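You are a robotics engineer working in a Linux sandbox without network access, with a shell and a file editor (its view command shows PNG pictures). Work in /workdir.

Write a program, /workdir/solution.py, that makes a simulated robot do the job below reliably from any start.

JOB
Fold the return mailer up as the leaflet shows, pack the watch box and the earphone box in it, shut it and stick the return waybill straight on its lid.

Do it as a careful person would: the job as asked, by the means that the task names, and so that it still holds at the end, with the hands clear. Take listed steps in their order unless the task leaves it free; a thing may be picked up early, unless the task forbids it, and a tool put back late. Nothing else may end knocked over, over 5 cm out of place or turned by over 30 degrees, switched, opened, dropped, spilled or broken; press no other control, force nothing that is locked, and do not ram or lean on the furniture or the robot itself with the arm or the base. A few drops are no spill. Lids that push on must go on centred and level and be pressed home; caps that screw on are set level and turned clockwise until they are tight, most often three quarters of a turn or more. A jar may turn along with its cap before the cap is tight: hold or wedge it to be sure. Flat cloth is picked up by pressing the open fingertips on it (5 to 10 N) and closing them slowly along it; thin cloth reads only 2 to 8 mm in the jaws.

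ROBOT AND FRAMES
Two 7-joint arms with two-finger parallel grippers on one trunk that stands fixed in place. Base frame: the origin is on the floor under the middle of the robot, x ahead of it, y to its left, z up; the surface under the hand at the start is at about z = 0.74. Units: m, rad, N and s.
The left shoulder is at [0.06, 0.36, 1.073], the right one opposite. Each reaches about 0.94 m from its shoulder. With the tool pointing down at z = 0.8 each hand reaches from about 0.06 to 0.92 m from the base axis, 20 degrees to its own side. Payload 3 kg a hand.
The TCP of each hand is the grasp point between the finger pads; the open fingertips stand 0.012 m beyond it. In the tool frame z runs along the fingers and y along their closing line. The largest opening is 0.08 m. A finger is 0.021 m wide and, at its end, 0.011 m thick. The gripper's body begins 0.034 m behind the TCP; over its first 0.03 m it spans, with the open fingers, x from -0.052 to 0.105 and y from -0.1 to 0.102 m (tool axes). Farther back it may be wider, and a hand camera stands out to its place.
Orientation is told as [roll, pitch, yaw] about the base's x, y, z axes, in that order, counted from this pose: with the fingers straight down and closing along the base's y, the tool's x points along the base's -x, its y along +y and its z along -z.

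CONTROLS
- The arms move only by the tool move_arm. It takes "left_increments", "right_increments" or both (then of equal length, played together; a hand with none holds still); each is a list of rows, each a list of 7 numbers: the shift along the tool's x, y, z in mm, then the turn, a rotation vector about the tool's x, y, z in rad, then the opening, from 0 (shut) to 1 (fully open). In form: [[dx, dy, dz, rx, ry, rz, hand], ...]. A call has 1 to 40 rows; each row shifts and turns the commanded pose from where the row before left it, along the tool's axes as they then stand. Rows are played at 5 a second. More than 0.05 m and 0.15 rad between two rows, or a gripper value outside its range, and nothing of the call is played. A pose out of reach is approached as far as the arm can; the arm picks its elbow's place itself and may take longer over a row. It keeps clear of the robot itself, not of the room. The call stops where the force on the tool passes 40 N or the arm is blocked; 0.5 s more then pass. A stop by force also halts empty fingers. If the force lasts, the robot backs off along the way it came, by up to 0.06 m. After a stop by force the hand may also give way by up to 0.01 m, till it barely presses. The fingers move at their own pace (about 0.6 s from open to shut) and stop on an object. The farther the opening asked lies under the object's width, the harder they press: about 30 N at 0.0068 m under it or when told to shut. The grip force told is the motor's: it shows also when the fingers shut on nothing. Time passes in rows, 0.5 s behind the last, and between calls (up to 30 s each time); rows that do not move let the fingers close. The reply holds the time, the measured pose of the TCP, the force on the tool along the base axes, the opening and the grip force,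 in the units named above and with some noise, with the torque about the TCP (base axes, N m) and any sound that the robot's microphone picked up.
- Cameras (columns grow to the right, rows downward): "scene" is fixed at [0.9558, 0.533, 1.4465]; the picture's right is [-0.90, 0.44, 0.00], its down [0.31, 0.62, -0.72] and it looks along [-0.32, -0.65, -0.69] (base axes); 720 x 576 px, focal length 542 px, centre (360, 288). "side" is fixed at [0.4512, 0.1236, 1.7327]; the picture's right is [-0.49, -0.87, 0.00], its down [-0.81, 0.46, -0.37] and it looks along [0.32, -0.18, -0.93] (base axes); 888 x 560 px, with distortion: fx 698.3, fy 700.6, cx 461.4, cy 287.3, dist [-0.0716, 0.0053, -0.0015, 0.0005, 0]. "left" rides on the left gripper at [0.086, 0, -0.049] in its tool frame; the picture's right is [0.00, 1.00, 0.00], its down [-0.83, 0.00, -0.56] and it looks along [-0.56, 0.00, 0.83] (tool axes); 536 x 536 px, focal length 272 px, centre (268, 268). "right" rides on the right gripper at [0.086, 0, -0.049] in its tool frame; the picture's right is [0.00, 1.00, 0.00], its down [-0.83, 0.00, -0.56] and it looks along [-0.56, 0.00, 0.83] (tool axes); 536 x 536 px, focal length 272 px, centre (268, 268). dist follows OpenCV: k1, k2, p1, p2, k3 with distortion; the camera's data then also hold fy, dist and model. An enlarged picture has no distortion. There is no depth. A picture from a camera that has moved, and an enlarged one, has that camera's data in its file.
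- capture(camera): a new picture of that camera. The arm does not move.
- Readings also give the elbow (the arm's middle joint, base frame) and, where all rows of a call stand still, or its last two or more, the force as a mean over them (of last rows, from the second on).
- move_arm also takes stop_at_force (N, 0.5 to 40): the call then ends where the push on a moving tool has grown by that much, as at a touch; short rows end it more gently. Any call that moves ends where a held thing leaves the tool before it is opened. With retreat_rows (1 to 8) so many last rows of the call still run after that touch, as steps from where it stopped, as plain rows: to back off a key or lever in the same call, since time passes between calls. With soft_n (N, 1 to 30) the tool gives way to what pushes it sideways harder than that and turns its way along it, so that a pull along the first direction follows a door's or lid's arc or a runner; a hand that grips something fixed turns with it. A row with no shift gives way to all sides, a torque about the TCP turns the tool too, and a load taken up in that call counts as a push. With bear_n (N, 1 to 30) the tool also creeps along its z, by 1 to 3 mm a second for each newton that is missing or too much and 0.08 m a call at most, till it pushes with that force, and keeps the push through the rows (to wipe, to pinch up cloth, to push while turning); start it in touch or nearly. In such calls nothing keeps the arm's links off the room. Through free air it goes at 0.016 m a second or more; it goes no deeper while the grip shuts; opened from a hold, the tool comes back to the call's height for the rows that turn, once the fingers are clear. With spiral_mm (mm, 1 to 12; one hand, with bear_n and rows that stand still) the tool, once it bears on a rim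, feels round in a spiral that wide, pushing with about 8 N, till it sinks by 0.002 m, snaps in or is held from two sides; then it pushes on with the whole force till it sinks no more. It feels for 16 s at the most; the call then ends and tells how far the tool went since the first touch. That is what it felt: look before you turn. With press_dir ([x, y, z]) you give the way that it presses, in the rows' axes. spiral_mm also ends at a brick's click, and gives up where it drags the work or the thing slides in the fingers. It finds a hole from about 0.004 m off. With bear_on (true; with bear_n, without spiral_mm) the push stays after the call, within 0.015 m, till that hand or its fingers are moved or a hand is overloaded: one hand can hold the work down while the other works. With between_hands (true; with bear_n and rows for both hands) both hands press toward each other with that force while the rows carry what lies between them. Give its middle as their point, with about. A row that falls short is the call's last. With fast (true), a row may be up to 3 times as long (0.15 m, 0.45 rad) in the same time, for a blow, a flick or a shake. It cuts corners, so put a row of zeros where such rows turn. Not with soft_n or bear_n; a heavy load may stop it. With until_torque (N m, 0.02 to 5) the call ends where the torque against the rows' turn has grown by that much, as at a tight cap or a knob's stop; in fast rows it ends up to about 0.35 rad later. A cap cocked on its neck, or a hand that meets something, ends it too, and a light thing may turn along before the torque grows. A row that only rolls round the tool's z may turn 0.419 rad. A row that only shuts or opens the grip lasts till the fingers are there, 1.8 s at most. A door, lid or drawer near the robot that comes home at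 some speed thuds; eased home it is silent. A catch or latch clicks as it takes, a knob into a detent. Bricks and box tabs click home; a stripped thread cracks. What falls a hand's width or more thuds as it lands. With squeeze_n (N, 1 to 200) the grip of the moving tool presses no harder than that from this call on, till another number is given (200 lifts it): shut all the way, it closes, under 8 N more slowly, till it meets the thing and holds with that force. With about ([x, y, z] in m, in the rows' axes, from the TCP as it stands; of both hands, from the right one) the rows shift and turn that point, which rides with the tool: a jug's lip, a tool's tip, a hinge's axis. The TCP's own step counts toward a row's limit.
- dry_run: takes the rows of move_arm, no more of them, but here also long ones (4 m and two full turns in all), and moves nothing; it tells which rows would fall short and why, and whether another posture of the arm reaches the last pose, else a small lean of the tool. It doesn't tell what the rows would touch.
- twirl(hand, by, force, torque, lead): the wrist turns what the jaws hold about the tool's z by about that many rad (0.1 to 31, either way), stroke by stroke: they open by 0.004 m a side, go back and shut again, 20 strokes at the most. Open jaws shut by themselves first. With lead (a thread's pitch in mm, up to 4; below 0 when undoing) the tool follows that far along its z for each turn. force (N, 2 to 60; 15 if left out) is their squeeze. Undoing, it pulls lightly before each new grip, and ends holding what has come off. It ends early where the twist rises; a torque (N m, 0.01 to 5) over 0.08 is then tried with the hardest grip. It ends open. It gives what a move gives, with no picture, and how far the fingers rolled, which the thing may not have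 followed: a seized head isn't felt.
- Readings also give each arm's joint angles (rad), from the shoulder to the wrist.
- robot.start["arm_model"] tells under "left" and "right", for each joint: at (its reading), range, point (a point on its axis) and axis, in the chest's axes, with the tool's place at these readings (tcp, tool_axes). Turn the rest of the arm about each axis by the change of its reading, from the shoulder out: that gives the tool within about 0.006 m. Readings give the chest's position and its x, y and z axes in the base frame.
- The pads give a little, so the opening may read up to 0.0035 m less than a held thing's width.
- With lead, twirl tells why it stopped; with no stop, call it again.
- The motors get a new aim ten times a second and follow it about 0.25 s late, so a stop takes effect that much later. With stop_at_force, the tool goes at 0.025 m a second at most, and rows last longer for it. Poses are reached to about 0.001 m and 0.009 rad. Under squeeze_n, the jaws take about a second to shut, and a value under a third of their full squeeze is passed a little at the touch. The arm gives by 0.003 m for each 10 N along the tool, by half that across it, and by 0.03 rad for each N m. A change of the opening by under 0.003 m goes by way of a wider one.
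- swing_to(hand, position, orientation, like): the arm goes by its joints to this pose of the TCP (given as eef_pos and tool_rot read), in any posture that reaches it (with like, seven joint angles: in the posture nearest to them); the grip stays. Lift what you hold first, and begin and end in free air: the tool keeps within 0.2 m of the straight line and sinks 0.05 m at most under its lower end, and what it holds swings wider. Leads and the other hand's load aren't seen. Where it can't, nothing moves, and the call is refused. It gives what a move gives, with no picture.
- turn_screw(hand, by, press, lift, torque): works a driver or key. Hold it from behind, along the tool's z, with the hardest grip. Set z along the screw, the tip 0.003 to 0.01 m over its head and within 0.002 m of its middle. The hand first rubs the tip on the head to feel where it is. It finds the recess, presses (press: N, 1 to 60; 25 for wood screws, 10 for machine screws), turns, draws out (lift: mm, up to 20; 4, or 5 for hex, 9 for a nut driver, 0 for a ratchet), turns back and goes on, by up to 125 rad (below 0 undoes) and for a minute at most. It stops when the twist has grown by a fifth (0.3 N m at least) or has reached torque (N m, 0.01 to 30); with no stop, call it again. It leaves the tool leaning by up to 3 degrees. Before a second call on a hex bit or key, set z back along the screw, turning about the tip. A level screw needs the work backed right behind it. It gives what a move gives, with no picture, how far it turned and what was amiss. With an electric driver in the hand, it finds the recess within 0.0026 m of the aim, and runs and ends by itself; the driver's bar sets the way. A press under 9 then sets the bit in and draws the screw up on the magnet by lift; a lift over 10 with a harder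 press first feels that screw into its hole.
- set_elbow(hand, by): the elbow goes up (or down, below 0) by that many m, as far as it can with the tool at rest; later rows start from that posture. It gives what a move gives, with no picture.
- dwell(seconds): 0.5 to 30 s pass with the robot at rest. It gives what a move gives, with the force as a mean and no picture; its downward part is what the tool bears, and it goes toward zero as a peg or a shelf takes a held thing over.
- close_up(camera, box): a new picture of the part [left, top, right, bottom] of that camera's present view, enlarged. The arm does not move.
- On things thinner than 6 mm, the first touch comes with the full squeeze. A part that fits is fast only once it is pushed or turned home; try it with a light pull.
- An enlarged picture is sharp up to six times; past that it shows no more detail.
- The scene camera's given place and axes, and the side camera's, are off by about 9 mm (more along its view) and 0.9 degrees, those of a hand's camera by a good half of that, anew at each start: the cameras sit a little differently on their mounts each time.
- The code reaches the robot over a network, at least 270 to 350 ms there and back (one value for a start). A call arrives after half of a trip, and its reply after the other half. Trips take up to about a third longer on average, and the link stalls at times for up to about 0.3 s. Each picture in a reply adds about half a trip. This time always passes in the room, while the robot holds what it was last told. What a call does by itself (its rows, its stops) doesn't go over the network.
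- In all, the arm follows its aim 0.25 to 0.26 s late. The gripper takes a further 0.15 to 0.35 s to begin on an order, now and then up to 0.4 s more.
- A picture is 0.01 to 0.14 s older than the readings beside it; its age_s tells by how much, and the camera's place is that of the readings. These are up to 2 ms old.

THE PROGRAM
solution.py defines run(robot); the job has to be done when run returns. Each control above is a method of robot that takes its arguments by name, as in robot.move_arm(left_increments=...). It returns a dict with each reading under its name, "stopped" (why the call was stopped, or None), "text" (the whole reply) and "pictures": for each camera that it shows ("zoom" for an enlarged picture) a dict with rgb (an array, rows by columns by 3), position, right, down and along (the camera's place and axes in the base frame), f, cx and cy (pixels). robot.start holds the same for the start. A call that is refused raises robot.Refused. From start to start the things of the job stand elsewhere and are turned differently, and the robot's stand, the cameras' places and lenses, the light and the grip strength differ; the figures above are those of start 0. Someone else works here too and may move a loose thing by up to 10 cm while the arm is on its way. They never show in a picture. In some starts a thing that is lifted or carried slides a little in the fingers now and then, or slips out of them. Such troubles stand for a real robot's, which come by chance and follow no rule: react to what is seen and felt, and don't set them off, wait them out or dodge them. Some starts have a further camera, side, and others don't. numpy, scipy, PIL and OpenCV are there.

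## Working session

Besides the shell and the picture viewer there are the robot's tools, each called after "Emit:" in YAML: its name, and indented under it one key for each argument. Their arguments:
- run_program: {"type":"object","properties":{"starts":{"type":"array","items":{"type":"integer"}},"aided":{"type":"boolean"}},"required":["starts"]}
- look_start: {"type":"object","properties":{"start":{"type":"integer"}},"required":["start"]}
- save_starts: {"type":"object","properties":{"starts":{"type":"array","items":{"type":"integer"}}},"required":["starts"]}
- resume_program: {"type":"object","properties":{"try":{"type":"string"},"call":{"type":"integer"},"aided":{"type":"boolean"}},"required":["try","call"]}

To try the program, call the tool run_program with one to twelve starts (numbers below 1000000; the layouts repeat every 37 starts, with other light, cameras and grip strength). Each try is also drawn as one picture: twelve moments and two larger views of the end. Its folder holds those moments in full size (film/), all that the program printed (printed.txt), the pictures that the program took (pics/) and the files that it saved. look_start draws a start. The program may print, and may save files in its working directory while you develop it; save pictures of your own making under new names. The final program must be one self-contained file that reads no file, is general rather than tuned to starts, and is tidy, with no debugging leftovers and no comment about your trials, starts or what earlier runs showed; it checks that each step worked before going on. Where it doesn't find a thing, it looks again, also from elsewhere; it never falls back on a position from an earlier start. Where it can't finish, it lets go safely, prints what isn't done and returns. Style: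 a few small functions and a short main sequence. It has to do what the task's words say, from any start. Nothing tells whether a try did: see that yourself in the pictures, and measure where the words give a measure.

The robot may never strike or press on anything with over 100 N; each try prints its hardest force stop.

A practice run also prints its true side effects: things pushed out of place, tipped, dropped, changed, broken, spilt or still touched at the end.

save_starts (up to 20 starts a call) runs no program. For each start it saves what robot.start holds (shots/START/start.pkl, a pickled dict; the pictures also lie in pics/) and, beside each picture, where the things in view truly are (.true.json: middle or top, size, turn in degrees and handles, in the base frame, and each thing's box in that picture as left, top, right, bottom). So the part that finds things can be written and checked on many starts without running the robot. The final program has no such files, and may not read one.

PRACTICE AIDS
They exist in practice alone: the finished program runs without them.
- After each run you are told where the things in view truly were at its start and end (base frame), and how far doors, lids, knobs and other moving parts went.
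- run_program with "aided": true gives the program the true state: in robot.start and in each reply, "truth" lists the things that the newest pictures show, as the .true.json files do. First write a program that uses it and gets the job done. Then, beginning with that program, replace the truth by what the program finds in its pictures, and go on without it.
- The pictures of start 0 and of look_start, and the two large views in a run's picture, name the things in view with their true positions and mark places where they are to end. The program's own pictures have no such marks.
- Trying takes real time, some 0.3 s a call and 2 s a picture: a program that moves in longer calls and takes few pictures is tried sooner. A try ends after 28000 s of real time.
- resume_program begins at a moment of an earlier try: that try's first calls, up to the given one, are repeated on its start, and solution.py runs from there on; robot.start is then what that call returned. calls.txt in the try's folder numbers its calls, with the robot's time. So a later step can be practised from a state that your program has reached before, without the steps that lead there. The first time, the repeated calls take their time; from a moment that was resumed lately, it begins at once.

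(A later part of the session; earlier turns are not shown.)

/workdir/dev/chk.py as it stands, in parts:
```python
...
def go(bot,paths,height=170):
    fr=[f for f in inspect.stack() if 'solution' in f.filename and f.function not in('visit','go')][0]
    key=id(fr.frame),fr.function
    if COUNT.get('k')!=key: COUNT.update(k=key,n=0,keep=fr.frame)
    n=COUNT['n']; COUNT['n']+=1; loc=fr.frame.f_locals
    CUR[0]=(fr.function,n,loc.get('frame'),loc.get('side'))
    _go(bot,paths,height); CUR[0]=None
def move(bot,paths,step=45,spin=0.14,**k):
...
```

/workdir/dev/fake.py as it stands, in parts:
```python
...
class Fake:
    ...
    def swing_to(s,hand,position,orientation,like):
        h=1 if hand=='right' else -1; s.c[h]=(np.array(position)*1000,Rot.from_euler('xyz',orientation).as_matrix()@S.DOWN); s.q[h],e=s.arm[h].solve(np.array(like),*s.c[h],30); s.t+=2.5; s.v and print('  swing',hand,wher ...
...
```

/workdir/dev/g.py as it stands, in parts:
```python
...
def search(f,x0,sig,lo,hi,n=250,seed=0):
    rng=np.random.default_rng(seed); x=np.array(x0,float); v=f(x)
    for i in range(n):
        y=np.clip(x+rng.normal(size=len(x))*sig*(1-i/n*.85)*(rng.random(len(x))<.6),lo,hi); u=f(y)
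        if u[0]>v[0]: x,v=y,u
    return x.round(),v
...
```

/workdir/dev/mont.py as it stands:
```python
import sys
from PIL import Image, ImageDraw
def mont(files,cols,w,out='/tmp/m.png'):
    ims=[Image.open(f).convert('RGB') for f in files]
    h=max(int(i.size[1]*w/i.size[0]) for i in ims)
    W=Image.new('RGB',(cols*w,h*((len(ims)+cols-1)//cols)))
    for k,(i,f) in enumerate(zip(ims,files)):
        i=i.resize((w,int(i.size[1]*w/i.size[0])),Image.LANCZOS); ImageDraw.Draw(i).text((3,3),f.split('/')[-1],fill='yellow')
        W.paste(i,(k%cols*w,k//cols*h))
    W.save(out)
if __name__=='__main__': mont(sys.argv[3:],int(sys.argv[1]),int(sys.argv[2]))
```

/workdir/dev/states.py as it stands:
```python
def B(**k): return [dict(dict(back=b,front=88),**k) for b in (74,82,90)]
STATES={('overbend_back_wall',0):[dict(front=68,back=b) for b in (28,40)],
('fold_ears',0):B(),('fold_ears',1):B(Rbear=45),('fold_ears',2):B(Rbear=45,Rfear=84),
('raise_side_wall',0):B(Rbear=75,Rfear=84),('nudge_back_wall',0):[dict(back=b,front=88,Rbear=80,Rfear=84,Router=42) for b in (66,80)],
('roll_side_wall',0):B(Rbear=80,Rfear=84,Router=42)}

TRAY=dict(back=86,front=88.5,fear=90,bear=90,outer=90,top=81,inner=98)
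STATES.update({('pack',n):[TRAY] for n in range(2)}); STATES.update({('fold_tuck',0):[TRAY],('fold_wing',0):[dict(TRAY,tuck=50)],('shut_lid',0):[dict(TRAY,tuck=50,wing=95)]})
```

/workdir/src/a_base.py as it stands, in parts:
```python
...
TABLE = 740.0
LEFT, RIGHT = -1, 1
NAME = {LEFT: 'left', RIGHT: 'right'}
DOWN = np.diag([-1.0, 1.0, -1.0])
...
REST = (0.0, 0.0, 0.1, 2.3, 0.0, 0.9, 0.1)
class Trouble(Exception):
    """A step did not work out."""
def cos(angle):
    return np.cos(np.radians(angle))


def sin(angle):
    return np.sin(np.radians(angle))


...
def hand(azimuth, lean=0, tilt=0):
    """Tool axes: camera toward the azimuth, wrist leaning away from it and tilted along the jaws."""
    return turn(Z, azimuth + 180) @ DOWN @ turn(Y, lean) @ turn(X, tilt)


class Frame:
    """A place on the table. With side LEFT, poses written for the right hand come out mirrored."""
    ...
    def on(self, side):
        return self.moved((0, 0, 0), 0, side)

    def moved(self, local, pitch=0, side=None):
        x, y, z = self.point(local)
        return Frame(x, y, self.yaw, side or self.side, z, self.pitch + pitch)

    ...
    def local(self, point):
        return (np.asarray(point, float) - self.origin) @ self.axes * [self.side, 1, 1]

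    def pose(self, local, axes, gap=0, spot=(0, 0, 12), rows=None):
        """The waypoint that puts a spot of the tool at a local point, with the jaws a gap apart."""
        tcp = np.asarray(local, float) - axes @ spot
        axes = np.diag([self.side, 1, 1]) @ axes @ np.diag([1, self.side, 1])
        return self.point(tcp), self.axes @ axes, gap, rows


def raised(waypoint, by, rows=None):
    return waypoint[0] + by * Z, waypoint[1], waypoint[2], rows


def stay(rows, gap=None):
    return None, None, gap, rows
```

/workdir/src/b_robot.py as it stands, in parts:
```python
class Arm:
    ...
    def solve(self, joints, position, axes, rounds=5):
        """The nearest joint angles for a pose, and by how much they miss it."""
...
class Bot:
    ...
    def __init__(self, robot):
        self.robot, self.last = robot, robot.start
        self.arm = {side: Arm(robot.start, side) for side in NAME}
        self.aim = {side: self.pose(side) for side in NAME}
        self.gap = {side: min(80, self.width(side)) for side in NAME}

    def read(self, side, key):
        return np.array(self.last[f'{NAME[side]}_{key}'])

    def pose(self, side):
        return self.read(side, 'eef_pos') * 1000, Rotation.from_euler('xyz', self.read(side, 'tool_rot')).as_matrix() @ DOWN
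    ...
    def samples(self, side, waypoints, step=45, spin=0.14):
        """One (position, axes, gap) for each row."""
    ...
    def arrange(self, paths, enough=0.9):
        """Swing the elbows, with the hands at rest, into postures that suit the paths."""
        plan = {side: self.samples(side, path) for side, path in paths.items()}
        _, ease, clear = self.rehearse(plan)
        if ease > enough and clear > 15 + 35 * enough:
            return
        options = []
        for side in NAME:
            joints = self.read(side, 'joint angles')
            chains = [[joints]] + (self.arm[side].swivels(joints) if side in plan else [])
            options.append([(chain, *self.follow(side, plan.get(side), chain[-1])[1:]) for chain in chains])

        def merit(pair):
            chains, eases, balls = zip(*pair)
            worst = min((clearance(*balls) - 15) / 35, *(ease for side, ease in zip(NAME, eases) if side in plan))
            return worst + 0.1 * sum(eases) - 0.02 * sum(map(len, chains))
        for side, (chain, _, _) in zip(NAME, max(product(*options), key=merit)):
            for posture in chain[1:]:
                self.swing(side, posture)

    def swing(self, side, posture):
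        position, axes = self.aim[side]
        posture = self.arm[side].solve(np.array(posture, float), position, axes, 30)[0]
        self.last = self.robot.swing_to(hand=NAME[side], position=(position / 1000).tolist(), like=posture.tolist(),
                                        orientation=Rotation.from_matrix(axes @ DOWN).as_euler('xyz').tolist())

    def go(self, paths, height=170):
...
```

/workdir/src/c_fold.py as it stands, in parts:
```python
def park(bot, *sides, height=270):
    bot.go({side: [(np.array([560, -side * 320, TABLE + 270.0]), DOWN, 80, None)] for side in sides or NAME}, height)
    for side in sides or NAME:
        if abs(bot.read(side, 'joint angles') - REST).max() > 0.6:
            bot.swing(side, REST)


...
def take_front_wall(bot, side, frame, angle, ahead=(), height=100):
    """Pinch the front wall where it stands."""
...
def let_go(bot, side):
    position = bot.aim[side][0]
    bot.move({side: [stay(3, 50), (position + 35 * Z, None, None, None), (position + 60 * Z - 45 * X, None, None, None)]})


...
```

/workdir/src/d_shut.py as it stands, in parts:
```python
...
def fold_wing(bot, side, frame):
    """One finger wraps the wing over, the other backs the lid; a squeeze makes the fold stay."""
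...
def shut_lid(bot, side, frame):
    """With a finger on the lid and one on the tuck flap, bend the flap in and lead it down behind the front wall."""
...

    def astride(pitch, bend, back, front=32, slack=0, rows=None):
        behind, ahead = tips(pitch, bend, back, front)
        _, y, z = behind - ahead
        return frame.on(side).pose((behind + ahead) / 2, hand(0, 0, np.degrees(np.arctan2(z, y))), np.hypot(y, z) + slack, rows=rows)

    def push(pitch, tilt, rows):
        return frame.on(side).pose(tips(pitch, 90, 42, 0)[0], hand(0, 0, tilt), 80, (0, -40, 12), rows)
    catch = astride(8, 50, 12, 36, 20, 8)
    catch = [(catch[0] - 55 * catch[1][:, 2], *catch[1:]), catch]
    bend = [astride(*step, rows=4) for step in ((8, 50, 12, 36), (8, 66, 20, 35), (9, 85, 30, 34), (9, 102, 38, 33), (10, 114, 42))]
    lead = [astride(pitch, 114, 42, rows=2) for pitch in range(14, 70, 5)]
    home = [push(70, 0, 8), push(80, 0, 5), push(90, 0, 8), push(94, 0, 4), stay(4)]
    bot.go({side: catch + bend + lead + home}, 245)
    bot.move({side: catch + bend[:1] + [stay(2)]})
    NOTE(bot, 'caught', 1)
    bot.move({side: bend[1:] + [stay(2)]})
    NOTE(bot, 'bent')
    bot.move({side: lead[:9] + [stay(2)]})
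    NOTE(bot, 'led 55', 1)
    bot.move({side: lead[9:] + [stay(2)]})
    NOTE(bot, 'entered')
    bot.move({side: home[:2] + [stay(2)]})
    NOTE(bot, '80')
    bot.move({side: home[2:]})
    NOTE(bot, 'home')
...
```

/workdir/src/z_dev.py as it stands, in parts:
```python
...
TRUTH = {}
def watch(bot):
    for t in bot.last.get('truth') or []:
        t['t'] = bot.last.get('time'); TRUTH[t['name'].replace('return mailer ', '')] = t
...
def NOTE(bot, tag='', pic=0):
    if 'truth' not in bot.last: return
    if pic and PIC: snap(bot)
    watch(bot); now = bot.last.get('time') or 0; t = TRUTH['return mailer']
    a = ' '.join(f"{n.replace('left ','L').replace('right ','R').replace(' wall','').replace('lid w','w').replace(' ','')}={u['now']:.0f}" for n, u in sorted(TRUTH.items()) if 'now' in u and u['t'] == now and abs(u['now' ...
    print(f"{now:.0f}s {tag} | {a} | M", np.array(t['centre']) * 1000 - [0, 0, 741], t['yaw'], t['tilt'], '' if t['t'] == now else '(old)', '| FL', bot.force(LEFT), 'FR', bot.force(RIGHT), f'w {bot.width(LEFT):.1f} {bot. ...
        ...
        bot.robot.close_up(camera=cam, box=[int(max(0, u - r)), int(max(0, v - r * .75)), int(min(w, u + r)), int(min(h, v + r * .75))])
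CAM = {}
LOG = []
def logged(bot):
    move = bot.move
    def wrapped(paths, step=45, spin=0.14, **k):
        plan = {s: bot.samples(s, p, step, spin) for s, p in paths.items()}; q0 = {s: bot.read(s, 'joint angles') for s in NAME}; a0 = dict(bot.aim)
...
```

```bash
cd /workdir; head -22 runs/051_start17/printed.txt | cut -c1-230; tail -30 runs/051_start17/calls.txt | tr '\n' ';'; python3 dev/mont.py 2 640 runs/051_start17/pics/*zoom.png
```

```text
361s over | back=84 front=89 Linner=98 Louter=90 Lwalltop=81 Rbackear=90 Rfrontear=90 Rinner=12 Router=90 Rwalltop=66 | M [510.  81.   1.] -90.0 0  | FL [ 0.   0.2 -0.7] FR [-1.  0.  2.] w 2.6 45.4 
366s down | back=86 front=89 Linner=98 Louter=90 Lwalltop=81 Rbackear=89 Rfrontear=90 Rinner=68 Router=89 Rwalltop=94 | M [508.  79.   1.] -90.0 0  | FL [-1.4 -3.1 -1.1] FR [1.  3.  2.6] w 2.6 20.0 
369s squeezed | back=86 front=89 Linner=98 Louter=90 Lwalltop=81 Rbackear=90 Rfrontear=90 Rinner=111 Router=90 Rwalltop=69 | M [509.  80.   3.] -90.0 1  | FL [-1.7  2.1  1.7] FR [ 1.7 -2.2 -1.9] w 2.6 8.7 
   >> heard: click, click
372s pressed 22 28.1 | back=86 front=89 Linner=98 Louter=90 Lwalltop=81 Rbackear=90 Rfrontear=90 Rinner=99 Router=90 Rwalltop=81 | M [509.  81.   1.] -90.0 0  | FL [-0.5  3.2 -0.8] FR [-5.8 -7.3 23.1] w 2.6 9.2 
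375s done | front=89 Linner=98 Louter=90 Lwalltop=81 Rbackear=90 Rfrontear=90 Rinner=98 Router=90 Rwalltop=81 | M [509.  80.   1.] -90.0 0  | FL [ 0.  -0.2  0.2] FR [0.2 1.  0.6] w 2.6 30.4 
384s at P | back=86 front=89 Linner=98 Louter=90 Lwalltop=81 Rfrontear=90 Rinner=98 Rwalltop=81 | M [509. -71.   0.] -90.0 0  | FL [-0.2  0.6  0.1] FR [-0.2  0.5  0.2] w 50.1 79.8 
398s lifted | Rbackear=90 Rfrontear=90 Rinner=98 Router=90 Rwalltop=81 | M [509. -71.   0.] -90.0 0  | FL [-0.6 -0.7 -0.2] FR [-0.2  0.7  0. ] w 50.8 79.8 
406s lowered | back=86 front=89 Linner=98 Louter=90 Lwalltop=81 Rbackear=90 Rfrontear=90 Rinner=98 Router=90 Rwalltop=81 | M [509. -71.   0.] -90.0 0  | FL [ 0.4 -0.1 -0.5] FR [ 0.1  0.2 -0.1] w 50.8 79.8 
410s placed | back=86 front=89 Linner=98 Louter=90 Lwalltop=81 Rfrontear=90 Rwalltop=81 | M [509. -71.   0.] -90.0 0  | FL [ 0.2 -0.3 -0.6] FR [ 0.8 -0.6 -0.2] w 59.8 79.8 
426s lifted | Linner=98 Louter=90 Lwalltop=81 Rbackear=90 Rinner=98 Router=90 Rwalltop=81 | M [509. -71.   0.] -90.0 0  | FL [-0.5 -0.6  0.1] FR [0.1 0.4 0.2] w 49.5 79.8 
434s lowered | back=86 front=89 Linner=98 Louter=90 Lwalltop=81 Rbackear=90 Rfrontear=90 Rinner=98 Router=90 Rwalltop=81 | M [509. -71.   0.] -90.0 0  | FL [-0.   0.2 -0.5] FR [ 0.2 -0.3  0.1] w 49.5 79.8 
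438s placed | back=86 front=88 Linner=98 Louter=90 Lwalltop=81 Rfrontear=90 Rwalltop=81 | M [508. -70.   0.] -89.0 0  | FL [ 0.8 -0.2  0.2] FR [ 0.4 -1.  -0.8] w 58.7 79.8 
451s held | back=86 front=88 Linner=98 Louter=90 Lwalltop=81 Rfrontear=90 Rinner=98 Router=90 Rwalltop=81 | M [507. -70.   1.] -89.0 0  | FL [-0.3  0.  -0.1] FR [-0.1  0.   0.1] w 2.5 79.8 
466s tuck | back=86 front=88 Linner=98 Louter=90 Lwalltop=81 Rfrontear=90 Rwalltop=81 tuckflap=47 | M [507. -69.   1.] -89.0 0  | FL [0.2 0.2 0.2] FR [-0.4  0.3  0.8] w 2.5 40.5 
487s wing flat | back=88 front=89 Linner=98 Louter=90 Lwalltop=81 lid=-3 Rbackear=90 Rinner=98 Rwing=172 Rwalltop=81 tuckflap=47 | M [508. -69.   1.] -89.0 0  | FL [ 0.9  1.  -0.1] FR [-0.8 -0.4  2.7] w 2.5 7.3 
492s wing | back=88 front=89 Linner=98 Louter=90 Lwalltop=81 Rbackear=90 Rfrontear=90 Rinner=98 Rwing=103 Router=90 Rwalltop=81 | M [507. -69.   1.] -89.0 0  | FL [0.6 0.1 0.2] FR [ 0.4 -1.2  0.1] w 2.5 62.8 
501s parked | Rbackear=90 Rfrontear=90 Rinner=98 Rwing=103 Router=90 Rwalltop=81 tuckflap=47 | M [507. -69.   0.] -89.0 0  | FL [ 0.9 -0.1  0.1] FR [0.9 0.6 0.4] w 79.9 79.8 
510s held | back=88 front=88 Linner=98 Louter=90 Lwalltop=81 Rbackear=90 Rfrontear=90 Rinner=98 Rwing=90 Router=90 Rwalltop=81 | M [505. -74.   1.] -89.0 0  | FL [ 0.2 -0.1 -0.3] FR [-0.   0.5  0.6] w 79.9 2.6 
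532s wing flat | front=89 Linner=98 Lwing=172 Lwalltop=81 lid=-3 Rbackear=90 Rfrontear=90 Rinner=98 Router=90 Rwalltop=81 tuckflap=47 | M [506. -75.   1.] -90.0 0  | FL [-1.   1.4 -0. ] FR [ 1.2 -2.3  0.4] w 6.8 2.6 
537s wing | back=88 front=89 Linner=98 Lwing=103 Louter=90 Lwalltop=81 Rbackear=90 Rfrontear=90 Rinner=98 Router=90 Rwalltop=81 | M [505. -74.   1.] -89.0 0  | FL [-0.7  0.8 -0.6] FR [-0.2 -0.8  0.1] w 59.7 2.6 
546s parked | Lwing=103 Rbackear=90 Rfrontear=90 Rinner=98 Rwing=87 Router=90 Rwalltop=81 tuckflap=47 | M [505. -74.   0.] -89.0 0  | FL [0.3 0.2 0.4] FR [-0.1  0.7 -0.3] w 79.8 79.9 
125 438.2 s move_arm;126 445.5 s move_arm;127 450.8 s move_arm;128 455.5 s move_arm;129 466.0 s move_arm;130 470.0 s move_arm;131 484.3 s move_arm;132 486.7 s move_arm;133 492.5 s move_arm;134 495.2 s move_arm;135 500.6 s move_arm;136 505.0 s move_arm;137 510.4 s move_arm;138 515.7 s move_arm;139 529.9 s move_arm;140 532.3 s move_arm;141 537.2 s move_arm;142 539.9 s move_arm;143 545.5 s move_arm;144 551.7 s move_arm;145 557.8 s move_arm;146 558.1 s capture;147 558.6 s close_up;148 559.1 s capture;149 559.7 s close_up;150 564.4 s move_arm;151 569.3 s move_arm;152 569.6 s close_up;153 570.2 s close_up;154 571.5 s move_arm;
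```

View /tmp/m.png

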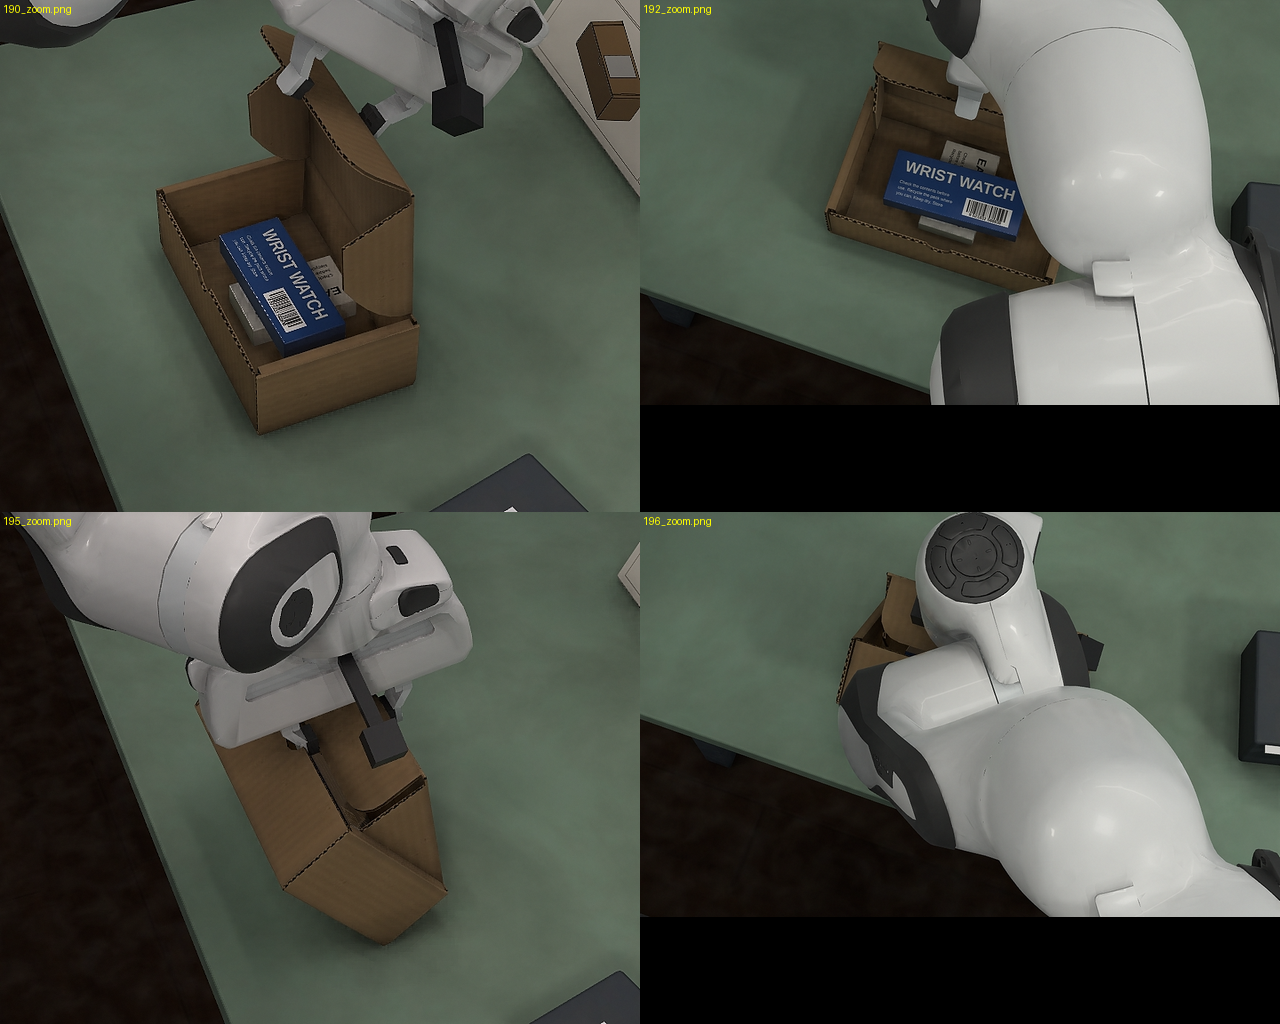

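```bash
cd /workdir; python3 - <<'E'
s=open('src/d_shut.py').read()
s=s.replace("catch = astride(8, 50, 12, 36, 20, 8)","catch = astride(6, 50, 13, 32, 0, 10)")
s=s.replace("((8, 50, 12, 36), (8, 66, 20, 35), (9, 85, 30, 34), (9, 102, 38, 33), (10, 114, 42))","((7, 66, 20), (8, 85, 30), (9, 102, 38), (10, 114, 42))")
s=s.replace("""    bot.move({side: catch + bend[:1] + [stay(2)]})
    NOTE(bot, 'caught', 1)
    bot.move({side: bend[1:] + [stay(2)]})
    NOTE(bot, 'bent')""","""    bot.move({side: catch + [stay(2)]})
    NOTE(bot, 'caught', 1)
    bot.move({side: bend[:2] + [stay(2)]})
    NOTE(bot, 'bent 85')
    bot.move({side: bend[2:] + [stay(2)]})
    NOTE(bot, 'bent')""")
s+='''

def scoop(place, axes, angle, gap, rows=None, out=0):
    """The pose whose lower finger bears the waybill's end, turned up by an angle about its first bend."""
    point = (0, -27 - 24 * cos(angle) - out, 24 * sin(angle))
    return place.pose(point, axes, gap, (0, -np.sign(axes[2, 1]) * gap / 2, -2), rows)


def peel_waybill(bot, side, label, axes, slope):
    label = label.moved((0, 0, 75))
    reach = [raised(scoop(label, axes, 0, 36, out=25), 30), scoop(label, axes, -10, 36, 3, 25), scoop(label, axes, -10, 36, 4)]
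    lift = [scoop(label, axes, angle, 36 - angle / 3, 2) for angle in np.linspace(0, slope, 5)] + [scoop(label, axes, slope, 0, 6), stay(4)]
    peel = [scoop(label.moved(shift), axes, slope, 0, rows) for shift, rows in (((0, -25, 50), 10), ((0, -40, 120), 5))]
    bot.go({side: reach + lift + peel}, 130)
    bot.move({side: reach + lift})
    NOTE(bot, 'pinched'); LAB(bot, label)
    bot.move({side: peel + [stay(2)]})
    NOTE(bot, 'peeled'); LAB(bot, label)


def lay_waybill(bot, side, frame, azimuth, slope):
    lid = frame.moved((0, 1.5, 66))
    def tool(tilt):
        return hand(azimuth, 0, tilt * cos(azimuth))
    axes, back = tool(90 - slope), -cos(azimuth) * side * side
    def held(angle, up=0, rows=2):
        return scoop(lid.moved((0, 82 - 78 * cos(angle) - 4 * (1 - angle / (slope + 6)), 78 * sin(angle) + up)), axes, slope, 0, rows)
    def press(y, z, gap, tilt, rows):
        return lid.pose((0, y, z), tool(tilt), gap, (0, back * gap / 2, 12), rows)
    down = [held(slope + 6, 45), held(slope + 6, 0, 6)] + [held(angle, 1) for angle in np.linspace(slope, 0, 8)]
    end = (0, -27 - 24 * cos(slope), 24 * sin(slope) + 1)
    free = [lid.pose(end, tool(tilt), gap, (0, -back * gap / 2, -2), rows) for tilt, gap, rows in ((90 - slope, 20, 5), (-8, 48, 8))]
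    hold = [press(6, -4, 48, -8, 4), stay(2), press(6, -4, 72, -8, 6), stay(2), press(6, 30, 72, -8, 3), press(6, 35, 0, 0, 3)]
    dabs = [press(y, z, 0, 0, rows) for y in (40, 20, 0, -20, -40) for z, rows in ((14, 2), (-4.5, 4), (-4.5, 2), (14, 2))]
    bot.go({side: down + free + hold + dabs}, 190)
    bot.move({side: down[:2] + [stay(2)]})
    NOTE(bot, 'touch'); LAB(bot, lid)
    bot.move({side: down[2:] + [stay(2)]})
    NOTE(bot, 'laid'); LAB(bot, lid)
    bot.move({side: free + hold[:2]})
    NOTE(bot, 'freed'); LAB(bot, lid)
    bot.move({side: hold[2:]})
    NOTE(bot, 'off'); LAB(bot, lid)
    bot.move({side: dabs[:3]})
    NOTE(bot, 'dab')
    bot.move({side: dabs[3:-1]})
    NOTE(bot, 'dab')
    bot.move({side: dabs[-1:] + [raised(dabs[-1], 80)]})
    NOTE(bot, 'stuck'); LAB(bot, lid)
'''
open('src/d_shut.py','w').write(s)
s=open('src/z_dev.py').read()
s=s.replace("CAM = {}","""CAM = {}
def LAB(bot, F):
    if 'truth' not in bot.last: return
    bot.last['truth'] = bot.robot.close_up(camera='right', box=[68, 136, 468, 536]).get('truth'); watch(bot)
    t = TRUTH['return waybill']; print('   label', F.local(np.array(t['centre']) * 1000), t['yaw'] - F.yaw, t['tilt'], 'tcp', F.local(bot.pose(RIGHT)[0]))""")
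open('src/z_dev.py','w').write(s)
E
cat > src/m.py <<'E'
def main(bot):
    T = true_frame if 'truth' in bot.last else None
    P = Frame(510, -70, -90); now = bot.last['time'] if T else 0
    if not T: park(bot)
    F = lambda: T(bot) if T else P
    def item(n, d):
        t = TRUTH.get(n); return Frame(t['centre'][0] * 1000, t['centre'][1] * 1000, t['yaw']) if t else Frame(*d)
    for side in (LEFT,):
        take_front_wall(bot, -side, F().on(-side).moved((-60 * (side == LEFT), 0, 0)), 88, height=150); NOTE(bot, 'held')
        Q = F()
        fold_wing(bot, side, Q); let_go(bot, -side); park(bot); NOTE(bot, 'parked')
    shut_lid(bot, RIGHT, F()); park(bot); NOTE(bot, 'end', 1)
    Q = F()
    peel_waybill(bot, RIGHT, Frame(513, -392, -77), hand(180, 0, -35), 55)
    lay_waybill(bot, RIGHT, Q, 180, 55); park(bot); NOTE(bot, 'end', 1)
E
./mk; python3 dev/chk.py 1
```

```text
80s peel_waybill:600 room (0.29, 'r4') clear 392 ['linkB', 'linkB'] fast 0.39 [0.0, -0.1, 0.0, 2.3, 0.0, 0.9, 0.1] [0.0, 0.1, -0.1, 2.7, 2.4, 0.2, -1.1]
  swing right peel_waybill:600 [0.4, 0.1, -0.4, 2.7, 2.4, 0.2, -1.0]
  swing right peel_waybill:600 [0.7, 0.1, -0.8, 2.7, 2.4, 0.3, -1.0]
  swing right lay_waybill:621 [0.9, -0.5, -0.9, 2.8, 1.8, -0.3, -0.5]
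  swing right lay_waybill:621 [1.0, -0.6, -1.0, 2.8, 1.6, -0.4, -0.4]
104s lay_waybill:621 room (0.13, 'r4') clear 147 ['linkA', 'wristB'] fast 0.51 [0.0, -0.1, 0.0, 2.3, 0.0, 0.9, 0.1] [1.1, 0.4, -0.3, 2.1, 2.3, -0.4, 0.0]
107s lay_waybill:622 room (0.13, 'r6') clear 147 ['linkA', 'wristB'] fast 0.03 [0.0, -0.1, 0.0, 2.3, 0.0, 0.9, 0.1] [1.3, 0.5, -0.4, 2.1, 2.2, -0.3, 0.2]
TROUBLE the arms cannot make this move lay_waybill:626 [163.86, -39.47, 160.72] [0.0, -0.1, 0.0, 2.3, 0.0, 0.9, 0.1] [1.7, 0.7, -0.7, 2.2, 2.3, -0.1, 0.4] 111s [0.13, 71.03]
```

```bash
cd /workdir; python3 - <<'E'
s=open('src/b_robot.py').read()
s=s.replace('''    def swing(self, side, posture):
        position, axes = self.aim[side]
        posture = self.arm[side].solve(np.array(posture, float), position, axes, 30)[0]
        self.last = self.robot.swing_to(hand=NAME[side], position=(position / 1000).tolist(), like=posture.tolist(),
                                        orientation=Rotation.from_matrix(axes @ DOWN).as_euler('xyz').tolist())
''','''    def swing(self, side, posture, pose=None):
        """Change the posture by a joint move; tells whether the arm found a way."""
        position, axes = pose or self.aim[side]
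        posture = self.arm[side].solve(np.array(posture, float), position, axes, 30)[0]
        try:
            self.last = self.robot.swing_to(hand=NAME[side], position=(position / 1000).tolist(), like=posture.tolist(),
                                            orientation=Rotation.from_matrix(axes @ DOWN).as_euler('xyz').tolist())
        except self.robot.Refused:
            return False
        self.aim[side] = self.pose(side) if self.last['stopped'] else (position, axes)
        return not self.last['stopped']
''')
s=s.replace('''            for posture in chain[1:]:
                self.swing(side, posture)
''','''            all(self.swing(side, posture) for posture in chain[1:])
''')
open('src/b_robot.py','w').write(s)
s=open('src/d_shut.py').read()
s=s.replace("((0, -40, 120), 5))]","((0, -25, 170), 6))]").replace("""    NOTE(bot, 'peeled'); LAB(bot, label)
""","""    NOTE(bot, 'peeled'); LAB(bot, label)
    print(bot.swing(side, REST, (np.array([560, -side * 320, TABLE + 270.0]), DOWN)))
""")
open('src/d_shut.py','w').write(s)
E
./mk; python3 dev/chk.py 1; sed -i 's/hand(180, 0, -35), 55/hand(0, 0, 35), 55/; s/Q, 180, 55/Q, 0, 55/' src/m.py; ./mk; python3 dev/chk.py 1
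```

```text
80s peel_waybill:605 room (0.29, 'r4') clear 392 ['linkB', 'linkB'] fast 0.39 [0.0, -0.1, 0.0, 2.3, 0.0, 0.9, 0.1] [0.0, 0.1, -0.1, 2.7, 2.4, 0.2, -1.1]
  swing right peel_waybill:605><genexpr>:269 [0.4, 0.1, -0.4, 2.7, 2.4, 0.2, -1.0]
  swing right peel_waybill:605><genexpr>:269 [0.7, 0.1, -0.8, 2.7, 2.4, 0.3, -1.0]
  swing right peel_waybill:605><genexpr>:269 [1.1, 0.1, -1.1, 2.7, 2.3, 0.3, -0.9]
  swing right peel_waybill:605><genexpr>:269 [1.4, 0.2, -1.4, 2.7, 2.3, 0.4, -0.8]
  swing right peel_waybill:610 [-0.0, -0.1, 0.1, 2.3, 0.0, 0.9, 0.1]
True
  swing right lay_waybill:627><genexpr>:269 [-0.1, 0.1, 0.7, 2.4, -1.4, 0.4, -2.9]
  swing right lay_waybill:627><genexpr>:269 [-0.5, 0.2, 1.0, 2.4, -1.4, 0.4, -2.9]
  swing right lay_waybill:627><genexpr>:269 [-0.7, 0.3, 1.3, 2.4, -1.5, 0.6, -2.9]
  swing right lay_waybill:627><genexpr>:269 [-0.8, 0.6, 1.5, 2.4, -1.7, 0.8, -2.9]
  swing right lay_waybill:627><genexpr>:269 [-0.9, 1.0, 1.6, 2.4, -1.8, 1.1, -3.0]
  swing right park:307><genexpr>:269 [-1.6, 0.5, 1.7, 2.3, -0.6, 1.0, 0.5]
  swing right park:310 [-0.0, -0.1, 0.1, 2.3, 0.0, 0.9, 0.1]
ok 170s [0.21, 71.03]
  swing right peel_waybill:605><genexpr>:269 [0.3, -0.1, -0.2, 2.3, -0.0, 0.9, 0.1]
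  swing right peel_waybill:605><genexpr>:269 [0.7, -0.1, -0.6, 2.3, -0.1, 0.9, 0.1]
  swing right peel_waybill:605><genexpr>:269 [1.0, -0.1, -0.9, 2.3, -0.1, 0.9, 0.2]
  swing right peel_waybill:605><genexpr>:269 [1.3, -0.2, -1.2, 2.3, -0.2, 0.9, 0.2]
  swing right peel_waybill:605><genexpr>:269 [1.5, -0.4, -1.4, 2.3, -0.4, 1.0, 0.4]
  swing right peel_waybill:605><genexpr>:269 [1.6, -0.6, -1.4, 2.3, -0.7, 1.1, 0.6]
107s peel_waybill:608 room (0.12, 'r4') clear 585 ['linkB', 'plug'] fast 0.27 [0.0, -0.1, 0.0, 2.3, 0.0, 0.9, 0.1] [0.6, -0.8, -1.1, 2.9, -1.2, 0.3, -1.2]
  swing right peel_waybill:610 [-0.0, -0.1, 0.1, 2.3, 0.0, 0.9, 0.1]
True
  swing right park:310 [-0.0, -0.1, 0.1, 2.3, 0.0, 0.9, 0.1]
ok 149s [0.12, 71.03]
```

Emit:
resume_program:
  try: "051_start17"
  call: 135
  aided: true

```text
start 17: the program ran to its end; ended at 569 s after 17 calls; force stops 0; side effects: return box lid is still touched; return box flap is still touched; picture: runs/052_start17/film.png
truly, at the start (base frame, m): return mailer middle [0.496, -0.049, 0.741], turned -85.0 degrees; watch box middle [0.57, 0.255, 0.749], turned -16.0 degrees; return mailer inside top [0.5, -0.049, 0.743], turned -85.0 degrees; earphone box middle [0.752, 0.164, 0.749], turned -120.0 degrees; return waybill middle [0.515, -0.358, 0.815], turned -88.0 degrees; return mailer left back ear middle [0.576, 0.086, 0.741], turned to 0.0 degrees (shut 90.0, open 0.0); return mailer left lid wing middle [0.67, 0.083, 0.741], turned to 0.0 degrees (shut 90.0, open 0.0); return mailer left inner wall middle [0.477, 0.154, 0.741], turned to 0.0 degrees (shut 90.0, open 0.0); return mailer left wall top middle [0.48, 0.12, 0.741], turned to 0.0 degrees (shut 90.0, open 0.0); return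 mailer left outer wall middle [0.484, 0.086, 0.741], turned to 0.0 degrees (shut 90.0, open 0.0); label feeder middle [0.547, -0.357, 0.777], turned -88.0 degrees; return mailer right inner wall middle [0.514, -0.252, 0.741], turned to 0.0 degrees (shut 90.0, open 0.0); return mailer right wall top middle [0.511, -0.218, 0.741], turned to 0.0 degrees (shut 90.0, open 0.0); return mailer lid middle [0.68, -0.032, 0.741], turned to -0.0 degrees (shut 90.0, open 0.0); return mailer right outer wall middle [0.508, -0.183, 0.741], turned to 0.0 degrees (shut 90.0, open 0.0); return mailer back wall middle [0.589, -0.04, 0.741], turned to -0.0 degrees (shut 90.0, open 0.0)
truly, at the end (base frame, m): return mailer middle [0.507, -0.069, 0.741], turned -89.0 degrees; watch box middle [0.506, -0.067, 0.77], turned -85.0 degrees; return mailer inside top [0.511, -0.069, 0.743], turned -89.0 degrees; earphone box middle [0.513, -0.069, 0.752], turned -180.0 degrees; return waybill middle [0.513, -0.392, 0.815], turned -77.0 degrees; return mailer tuck flap middle [0.514, -0.069, 0.904], turned to 111.3 degrees (shut 90.0, open 0.0); return mailer lid middle [0.552, -0.068, 0.863], turned to 13.3 degrees (shut 90.0, open 0.0); return mailer left lid wing middle [0.528, 0.018, 0.858], turned to 102.9 degrees (shut 90.0, open 0.0); return mailer right lid wing middle [0.531, -0.157, 0.858], turned to 99.2 degrees (shut 90.0, open 0.0); return mailer back wall middle [0.568, -0.068, 0.773], turned to 91.2 degrees (shut 90.0, open 0.0); return mailer left wall top middle [0.505, 0.031, 0.805], turned to 81.1 degrees (shut 90.0, open 0.0); return mailer right wall top middle [0.509, -0.169, 0.805], turned to 80.6 degrees (shut 90.0, open 0.0); return mailer front wall middle [0.444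, -0.07, 0.773], turned to 88.3 degrees (shut 90.0, open 0.0); return mailer left inner wall middle [0.505, 0.027, 0.775], turned to 98.1 degrees (shut 90.0, open 0.0); return mailer right inner wall middle [0.508, -0.165, 0.775], turned to 98.7 degrees (shut 90.0, open 0.0); return mailer right back ear middle [0.542, -0.169, 0.771], turned to 89.6 degrees (shut 90.0, open 0.0)
truly, parts that move: return mailer left back ear turns from 90 (shut) to 0 (open) degrees: 0 at the start, 0 to 89.5 on the way, 89.5 at the end; return mailer left lid wing turns from 90 (shut) to 0 (open) degrees: 0 at the start, -0.8 to 172 on the way, 102.9 at the end; return mailer left inner wall turns from 90 (shut) to 0 (open) degrees: 0 at the start, 0 to 98.1 on the way, 98.1 at the end; return mailer left wall top turns from 90 (shut) to 0 (open) degrees: 0 at the start, 0 to 81.3 on the way, 81.1 at the end; return mailer left outer wall turns from 90 (shut) to 0 (open) degrees: 0 at the start, 0 to 89.6 on the way, 89.6 at the end; return mailer right inner wall turns from 90 (shut) to 0 (open) degrees: 0 at the start, 0 to 110.6 on the way, 98.7 at the end; return mailer right wall top turns from 90 (shut) to 0 (open) degrees: 0 at the start, 0 to 94.4 on the way, 80.6 at the end; return mailer lid turns from 90 (shut) to 0 (open) degrees: -0 at the start, -2.7 to 13.3 on the way, 13.3 at the end
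510s held | back=88 front=89 Lfrontear=90 Linner=98 Louter=90 Lwalltop=81 Rbackear=90 Rfrontear=90 Rinner=99 Router=90 Rwalltop=80 | M [508. -68.   1.] -89.0 0  | FL [ 0.  -0.1  0. ] FR [-0.3 -0.2  0.6] w 80.1 2.5 
532s wing flat | front=88 Lfrontear=90 Linner=98 Lwing=172 Lwalltop=81 lid=-3 Rbackear=90 Rfrontear=90 Rinner=99 Router=90 Rwalltop=80 tuckflap=47 | M [509. -69.   1.] -89.0 0  | FL [-1.4  1.7  0.2] FR [ 0.7 -2.2  1.4] w 7.0 2.5 
538s wing | back=88 front=88 Lfrontear=90 Lwing=103 Louter=90 Lwalltop=81 Rbackear=90 Rfrontear=90 Rinner=99 Router=90 Rwalltop=80 | M [508. -69.   1.] -89.0 0  | FL [-0.1 -0.8  0.6] FR [-0.6 -0.4  4.6] w 60.3 2.6 
546s parked | Lwing=103 Rbackear=90 Rfrontear=90 Rinner=99 Rwing=99 Router=90 Rwalltop=80 tuckflap=47 | M [508. -69.   0.] -89.0 0  | FL [-0.7  0.1  0.3] FR [ 0.  -0.1 -0.1] w 80.2 80.1 
558s caught | back=88 front=88 Linner=98 Lwing=103 Lwalltop=81 lid=8 Rbackear=90 Rinner=99 Rwing=99 Rwalltop=80 tuckflap=49 | M [508. -69.   0.] -89.0 0  | FL [-0.1 -0.1 -0.3] FR [ 0.9 -0.1  0.9] w 80.2 42.8 
563s bent 85 | back=88 front=88 Linner=98 Lwing=103 Lwalltop=81 lid=10 Rbackear=90 Rinner=99 Rwing=99 Rwalltop=80 tuckflap=82 | M [508. -69.   0.] -89.0 0  | FL [-0.   0.1 -0.1] FR [-0.3 -0.4  3.3] w 80.2 47.3 
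567s bent | back=89 front=88 Linner=98 Lwing=103 Lwalltop=81 lid=10 Rbackear=90 Rinner=99 Rwing=99 Rwalltop=80 tuckflap=111 | M [508. -69.   0.] -89.0 0  | FL [-0.   0.2  0.1] FR [ 0.  -0.7  4.8] w 80.2 44.2 
TROUBLE stopped in row 5 (right hand): the held thing left the tool; the commanded pose is now the measured one ['main:701', 'shut_lid:582', 'wrapped:676', 'move:229']
568s  | back=91 front=88 Linner=98 Lwing=103 Lwalltop=81 lid=13 Rbackear=90 Rinner=99 Rwing=99 Rwalltop=81 tuckflap=110 | M [507. -69.   0.] -89.0 0  | FL [-0.7 -1.1  0.3] FR [-1.  -2.3  3.3] w 80.2 44.4
```

```bash
cd /workdir; cut -c1-230 runs/052_start17/printed.txt | head -14; python3 dev/mont.py 4 450 runs/052_start17/pics/*zoom.png
```

```text
510s held | back=88 front=89 Lfrontear=90 Linner=98 Louter=90 Lwalltop=81 Rbackear=90 Rfrontear=90 Rinner=99 Router=90 Rwalltop=80 | M [508. -68.   1.] -89.0 0  | FL [ 0.  -0.1  0. ] FR [-0.3 -0.2  0.6] w 80.1 2.5 
532s wing flat | front=88 Lfrontear=90 Linner=98 Lwing=172 Lwalltop=81 lid=-3 Rbackear=90 Rfrontear=90 Rinner=99 Router=90 Rwalltop=80 tuckflap=47 | M [509. -69.   1.] -89.0 0  | FL [-1.4  1.7  0.2] FR [ 0.7 -2.2  1.4] w 7.0 2.5 
538s wing | back=88 front=88 Lfrontear=90 Lwing=103 Louter=90 Lwalltop=81 Rbackear=90 Rfrontear=90 Rinner=99 Router=90 Rwalltop=80 | M [508. -69.   1.] -89.0 0  | FL [-0.1 -0.8  0.6] FR [-0.6 -0.4  4.6] w 60.3 2.6 
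546s parked | Lwing=103 Rbackear=90 Rfrontear=90 Rinner=99 Rwing=99 Router=90 Rwalltop=80 tuckflap=47 | M [508. -69.   0.] -89.0 0  | FL [-0.7  0.1  0.3] FR [ 0.  -0.1 -0.1] w 80.2 80.1 
558s caught | back=88 front=88 Linner=98 Lwing=103 Lwalltop=81 lid=8 Rbackear=90 Rinner=99 Rwing=99 Rwalltop=80 tuckflap=49 | M [508. -69.   0.] -89.0 0  | FL [-0.1 -0.1 -0.3] FR [ 0.9 -0.1  0.9] w 80.2 42.8 
563s bent 85 | back=88 front=88 Linner=98 Lwing=103 Lwalltop=81 lid=10 Rbackear=90 Rinner=99 Rwing=99 Rwalltop=80 tuckflap=82 | M [508. -69.   0.] -89.0 0  | FL [-0.   0.1 -0.1] FR [-0.3 -0.4  3.3] w 80.2 47.3 
567s bent | back=89 front=88 Linner=98 Lwing=103 Lwalltop=81 lid=10 Rbackear=90 Rinner=99 Rwing=99 Rwalltop=80 tuckflap=111 | M [508. -69.   0.] -89.0 0  | FL [-0.   0.2  0.1] FR [ 0.  -0.7  4.8] w 80.2 44.2 
TROUBLE stopped in row 5 (right hand): the held thing left the tool; the commanded pose is now the measured one ['main:701', 'shut_lid:582', 'wrapped:676', 'move:229']
568s  | back=91 front=88 Linner=98 Lwing=103 Lwalltop=81 lid=13 Rbackear=90 Rinner=99 Rwing=99 Rwalltop=81 tuckflap=110 | M [507. -69.   0.] -89.0 0  | FL [-0.7 -1.1  0.3] FR [-1.  -2.3  3.3] w 80.2 44.4 
```

View /tmp/m.png

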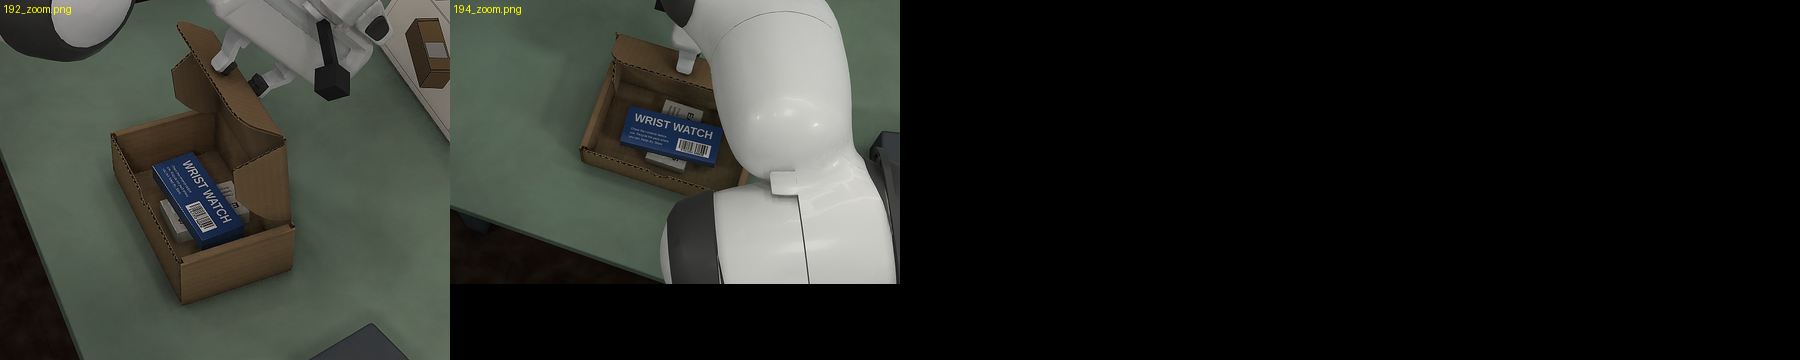

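```bash
cd /workdir; python3 - <<'E'
s=open('src/b_robot.py').read()
s=s.replace('''                self.aim = {side: self.pose(side) for side in NAME}
                raise Trouble(self.last['stopped'])
''','''                self.aim = {side: self.pose(side) for side in NAME}
                lost = re.search(r'row (\\d+) \\((\\w+) hand\\): the held thing left', self.last['stopped'])
                if not lost or self.gap[LEFT if lost[2] == NAME[LEFT] else RIGHT] < 5:
                    raise Trouble(self.last['stopped'])
                row = first + int(lost[1]) - 1
                return self.move({side: [(*sample, 1) for sample in samples[min(row, len(samples) - 1):]] for side, samples in plan.items()})
''')
open('src/b_robot.py','w').write(s)
s=open('src/a_base.py').read()
s='import re\n'+s
open('src/a_base.py','w').write(s)
E
./mk
```

```text
(no output)
```

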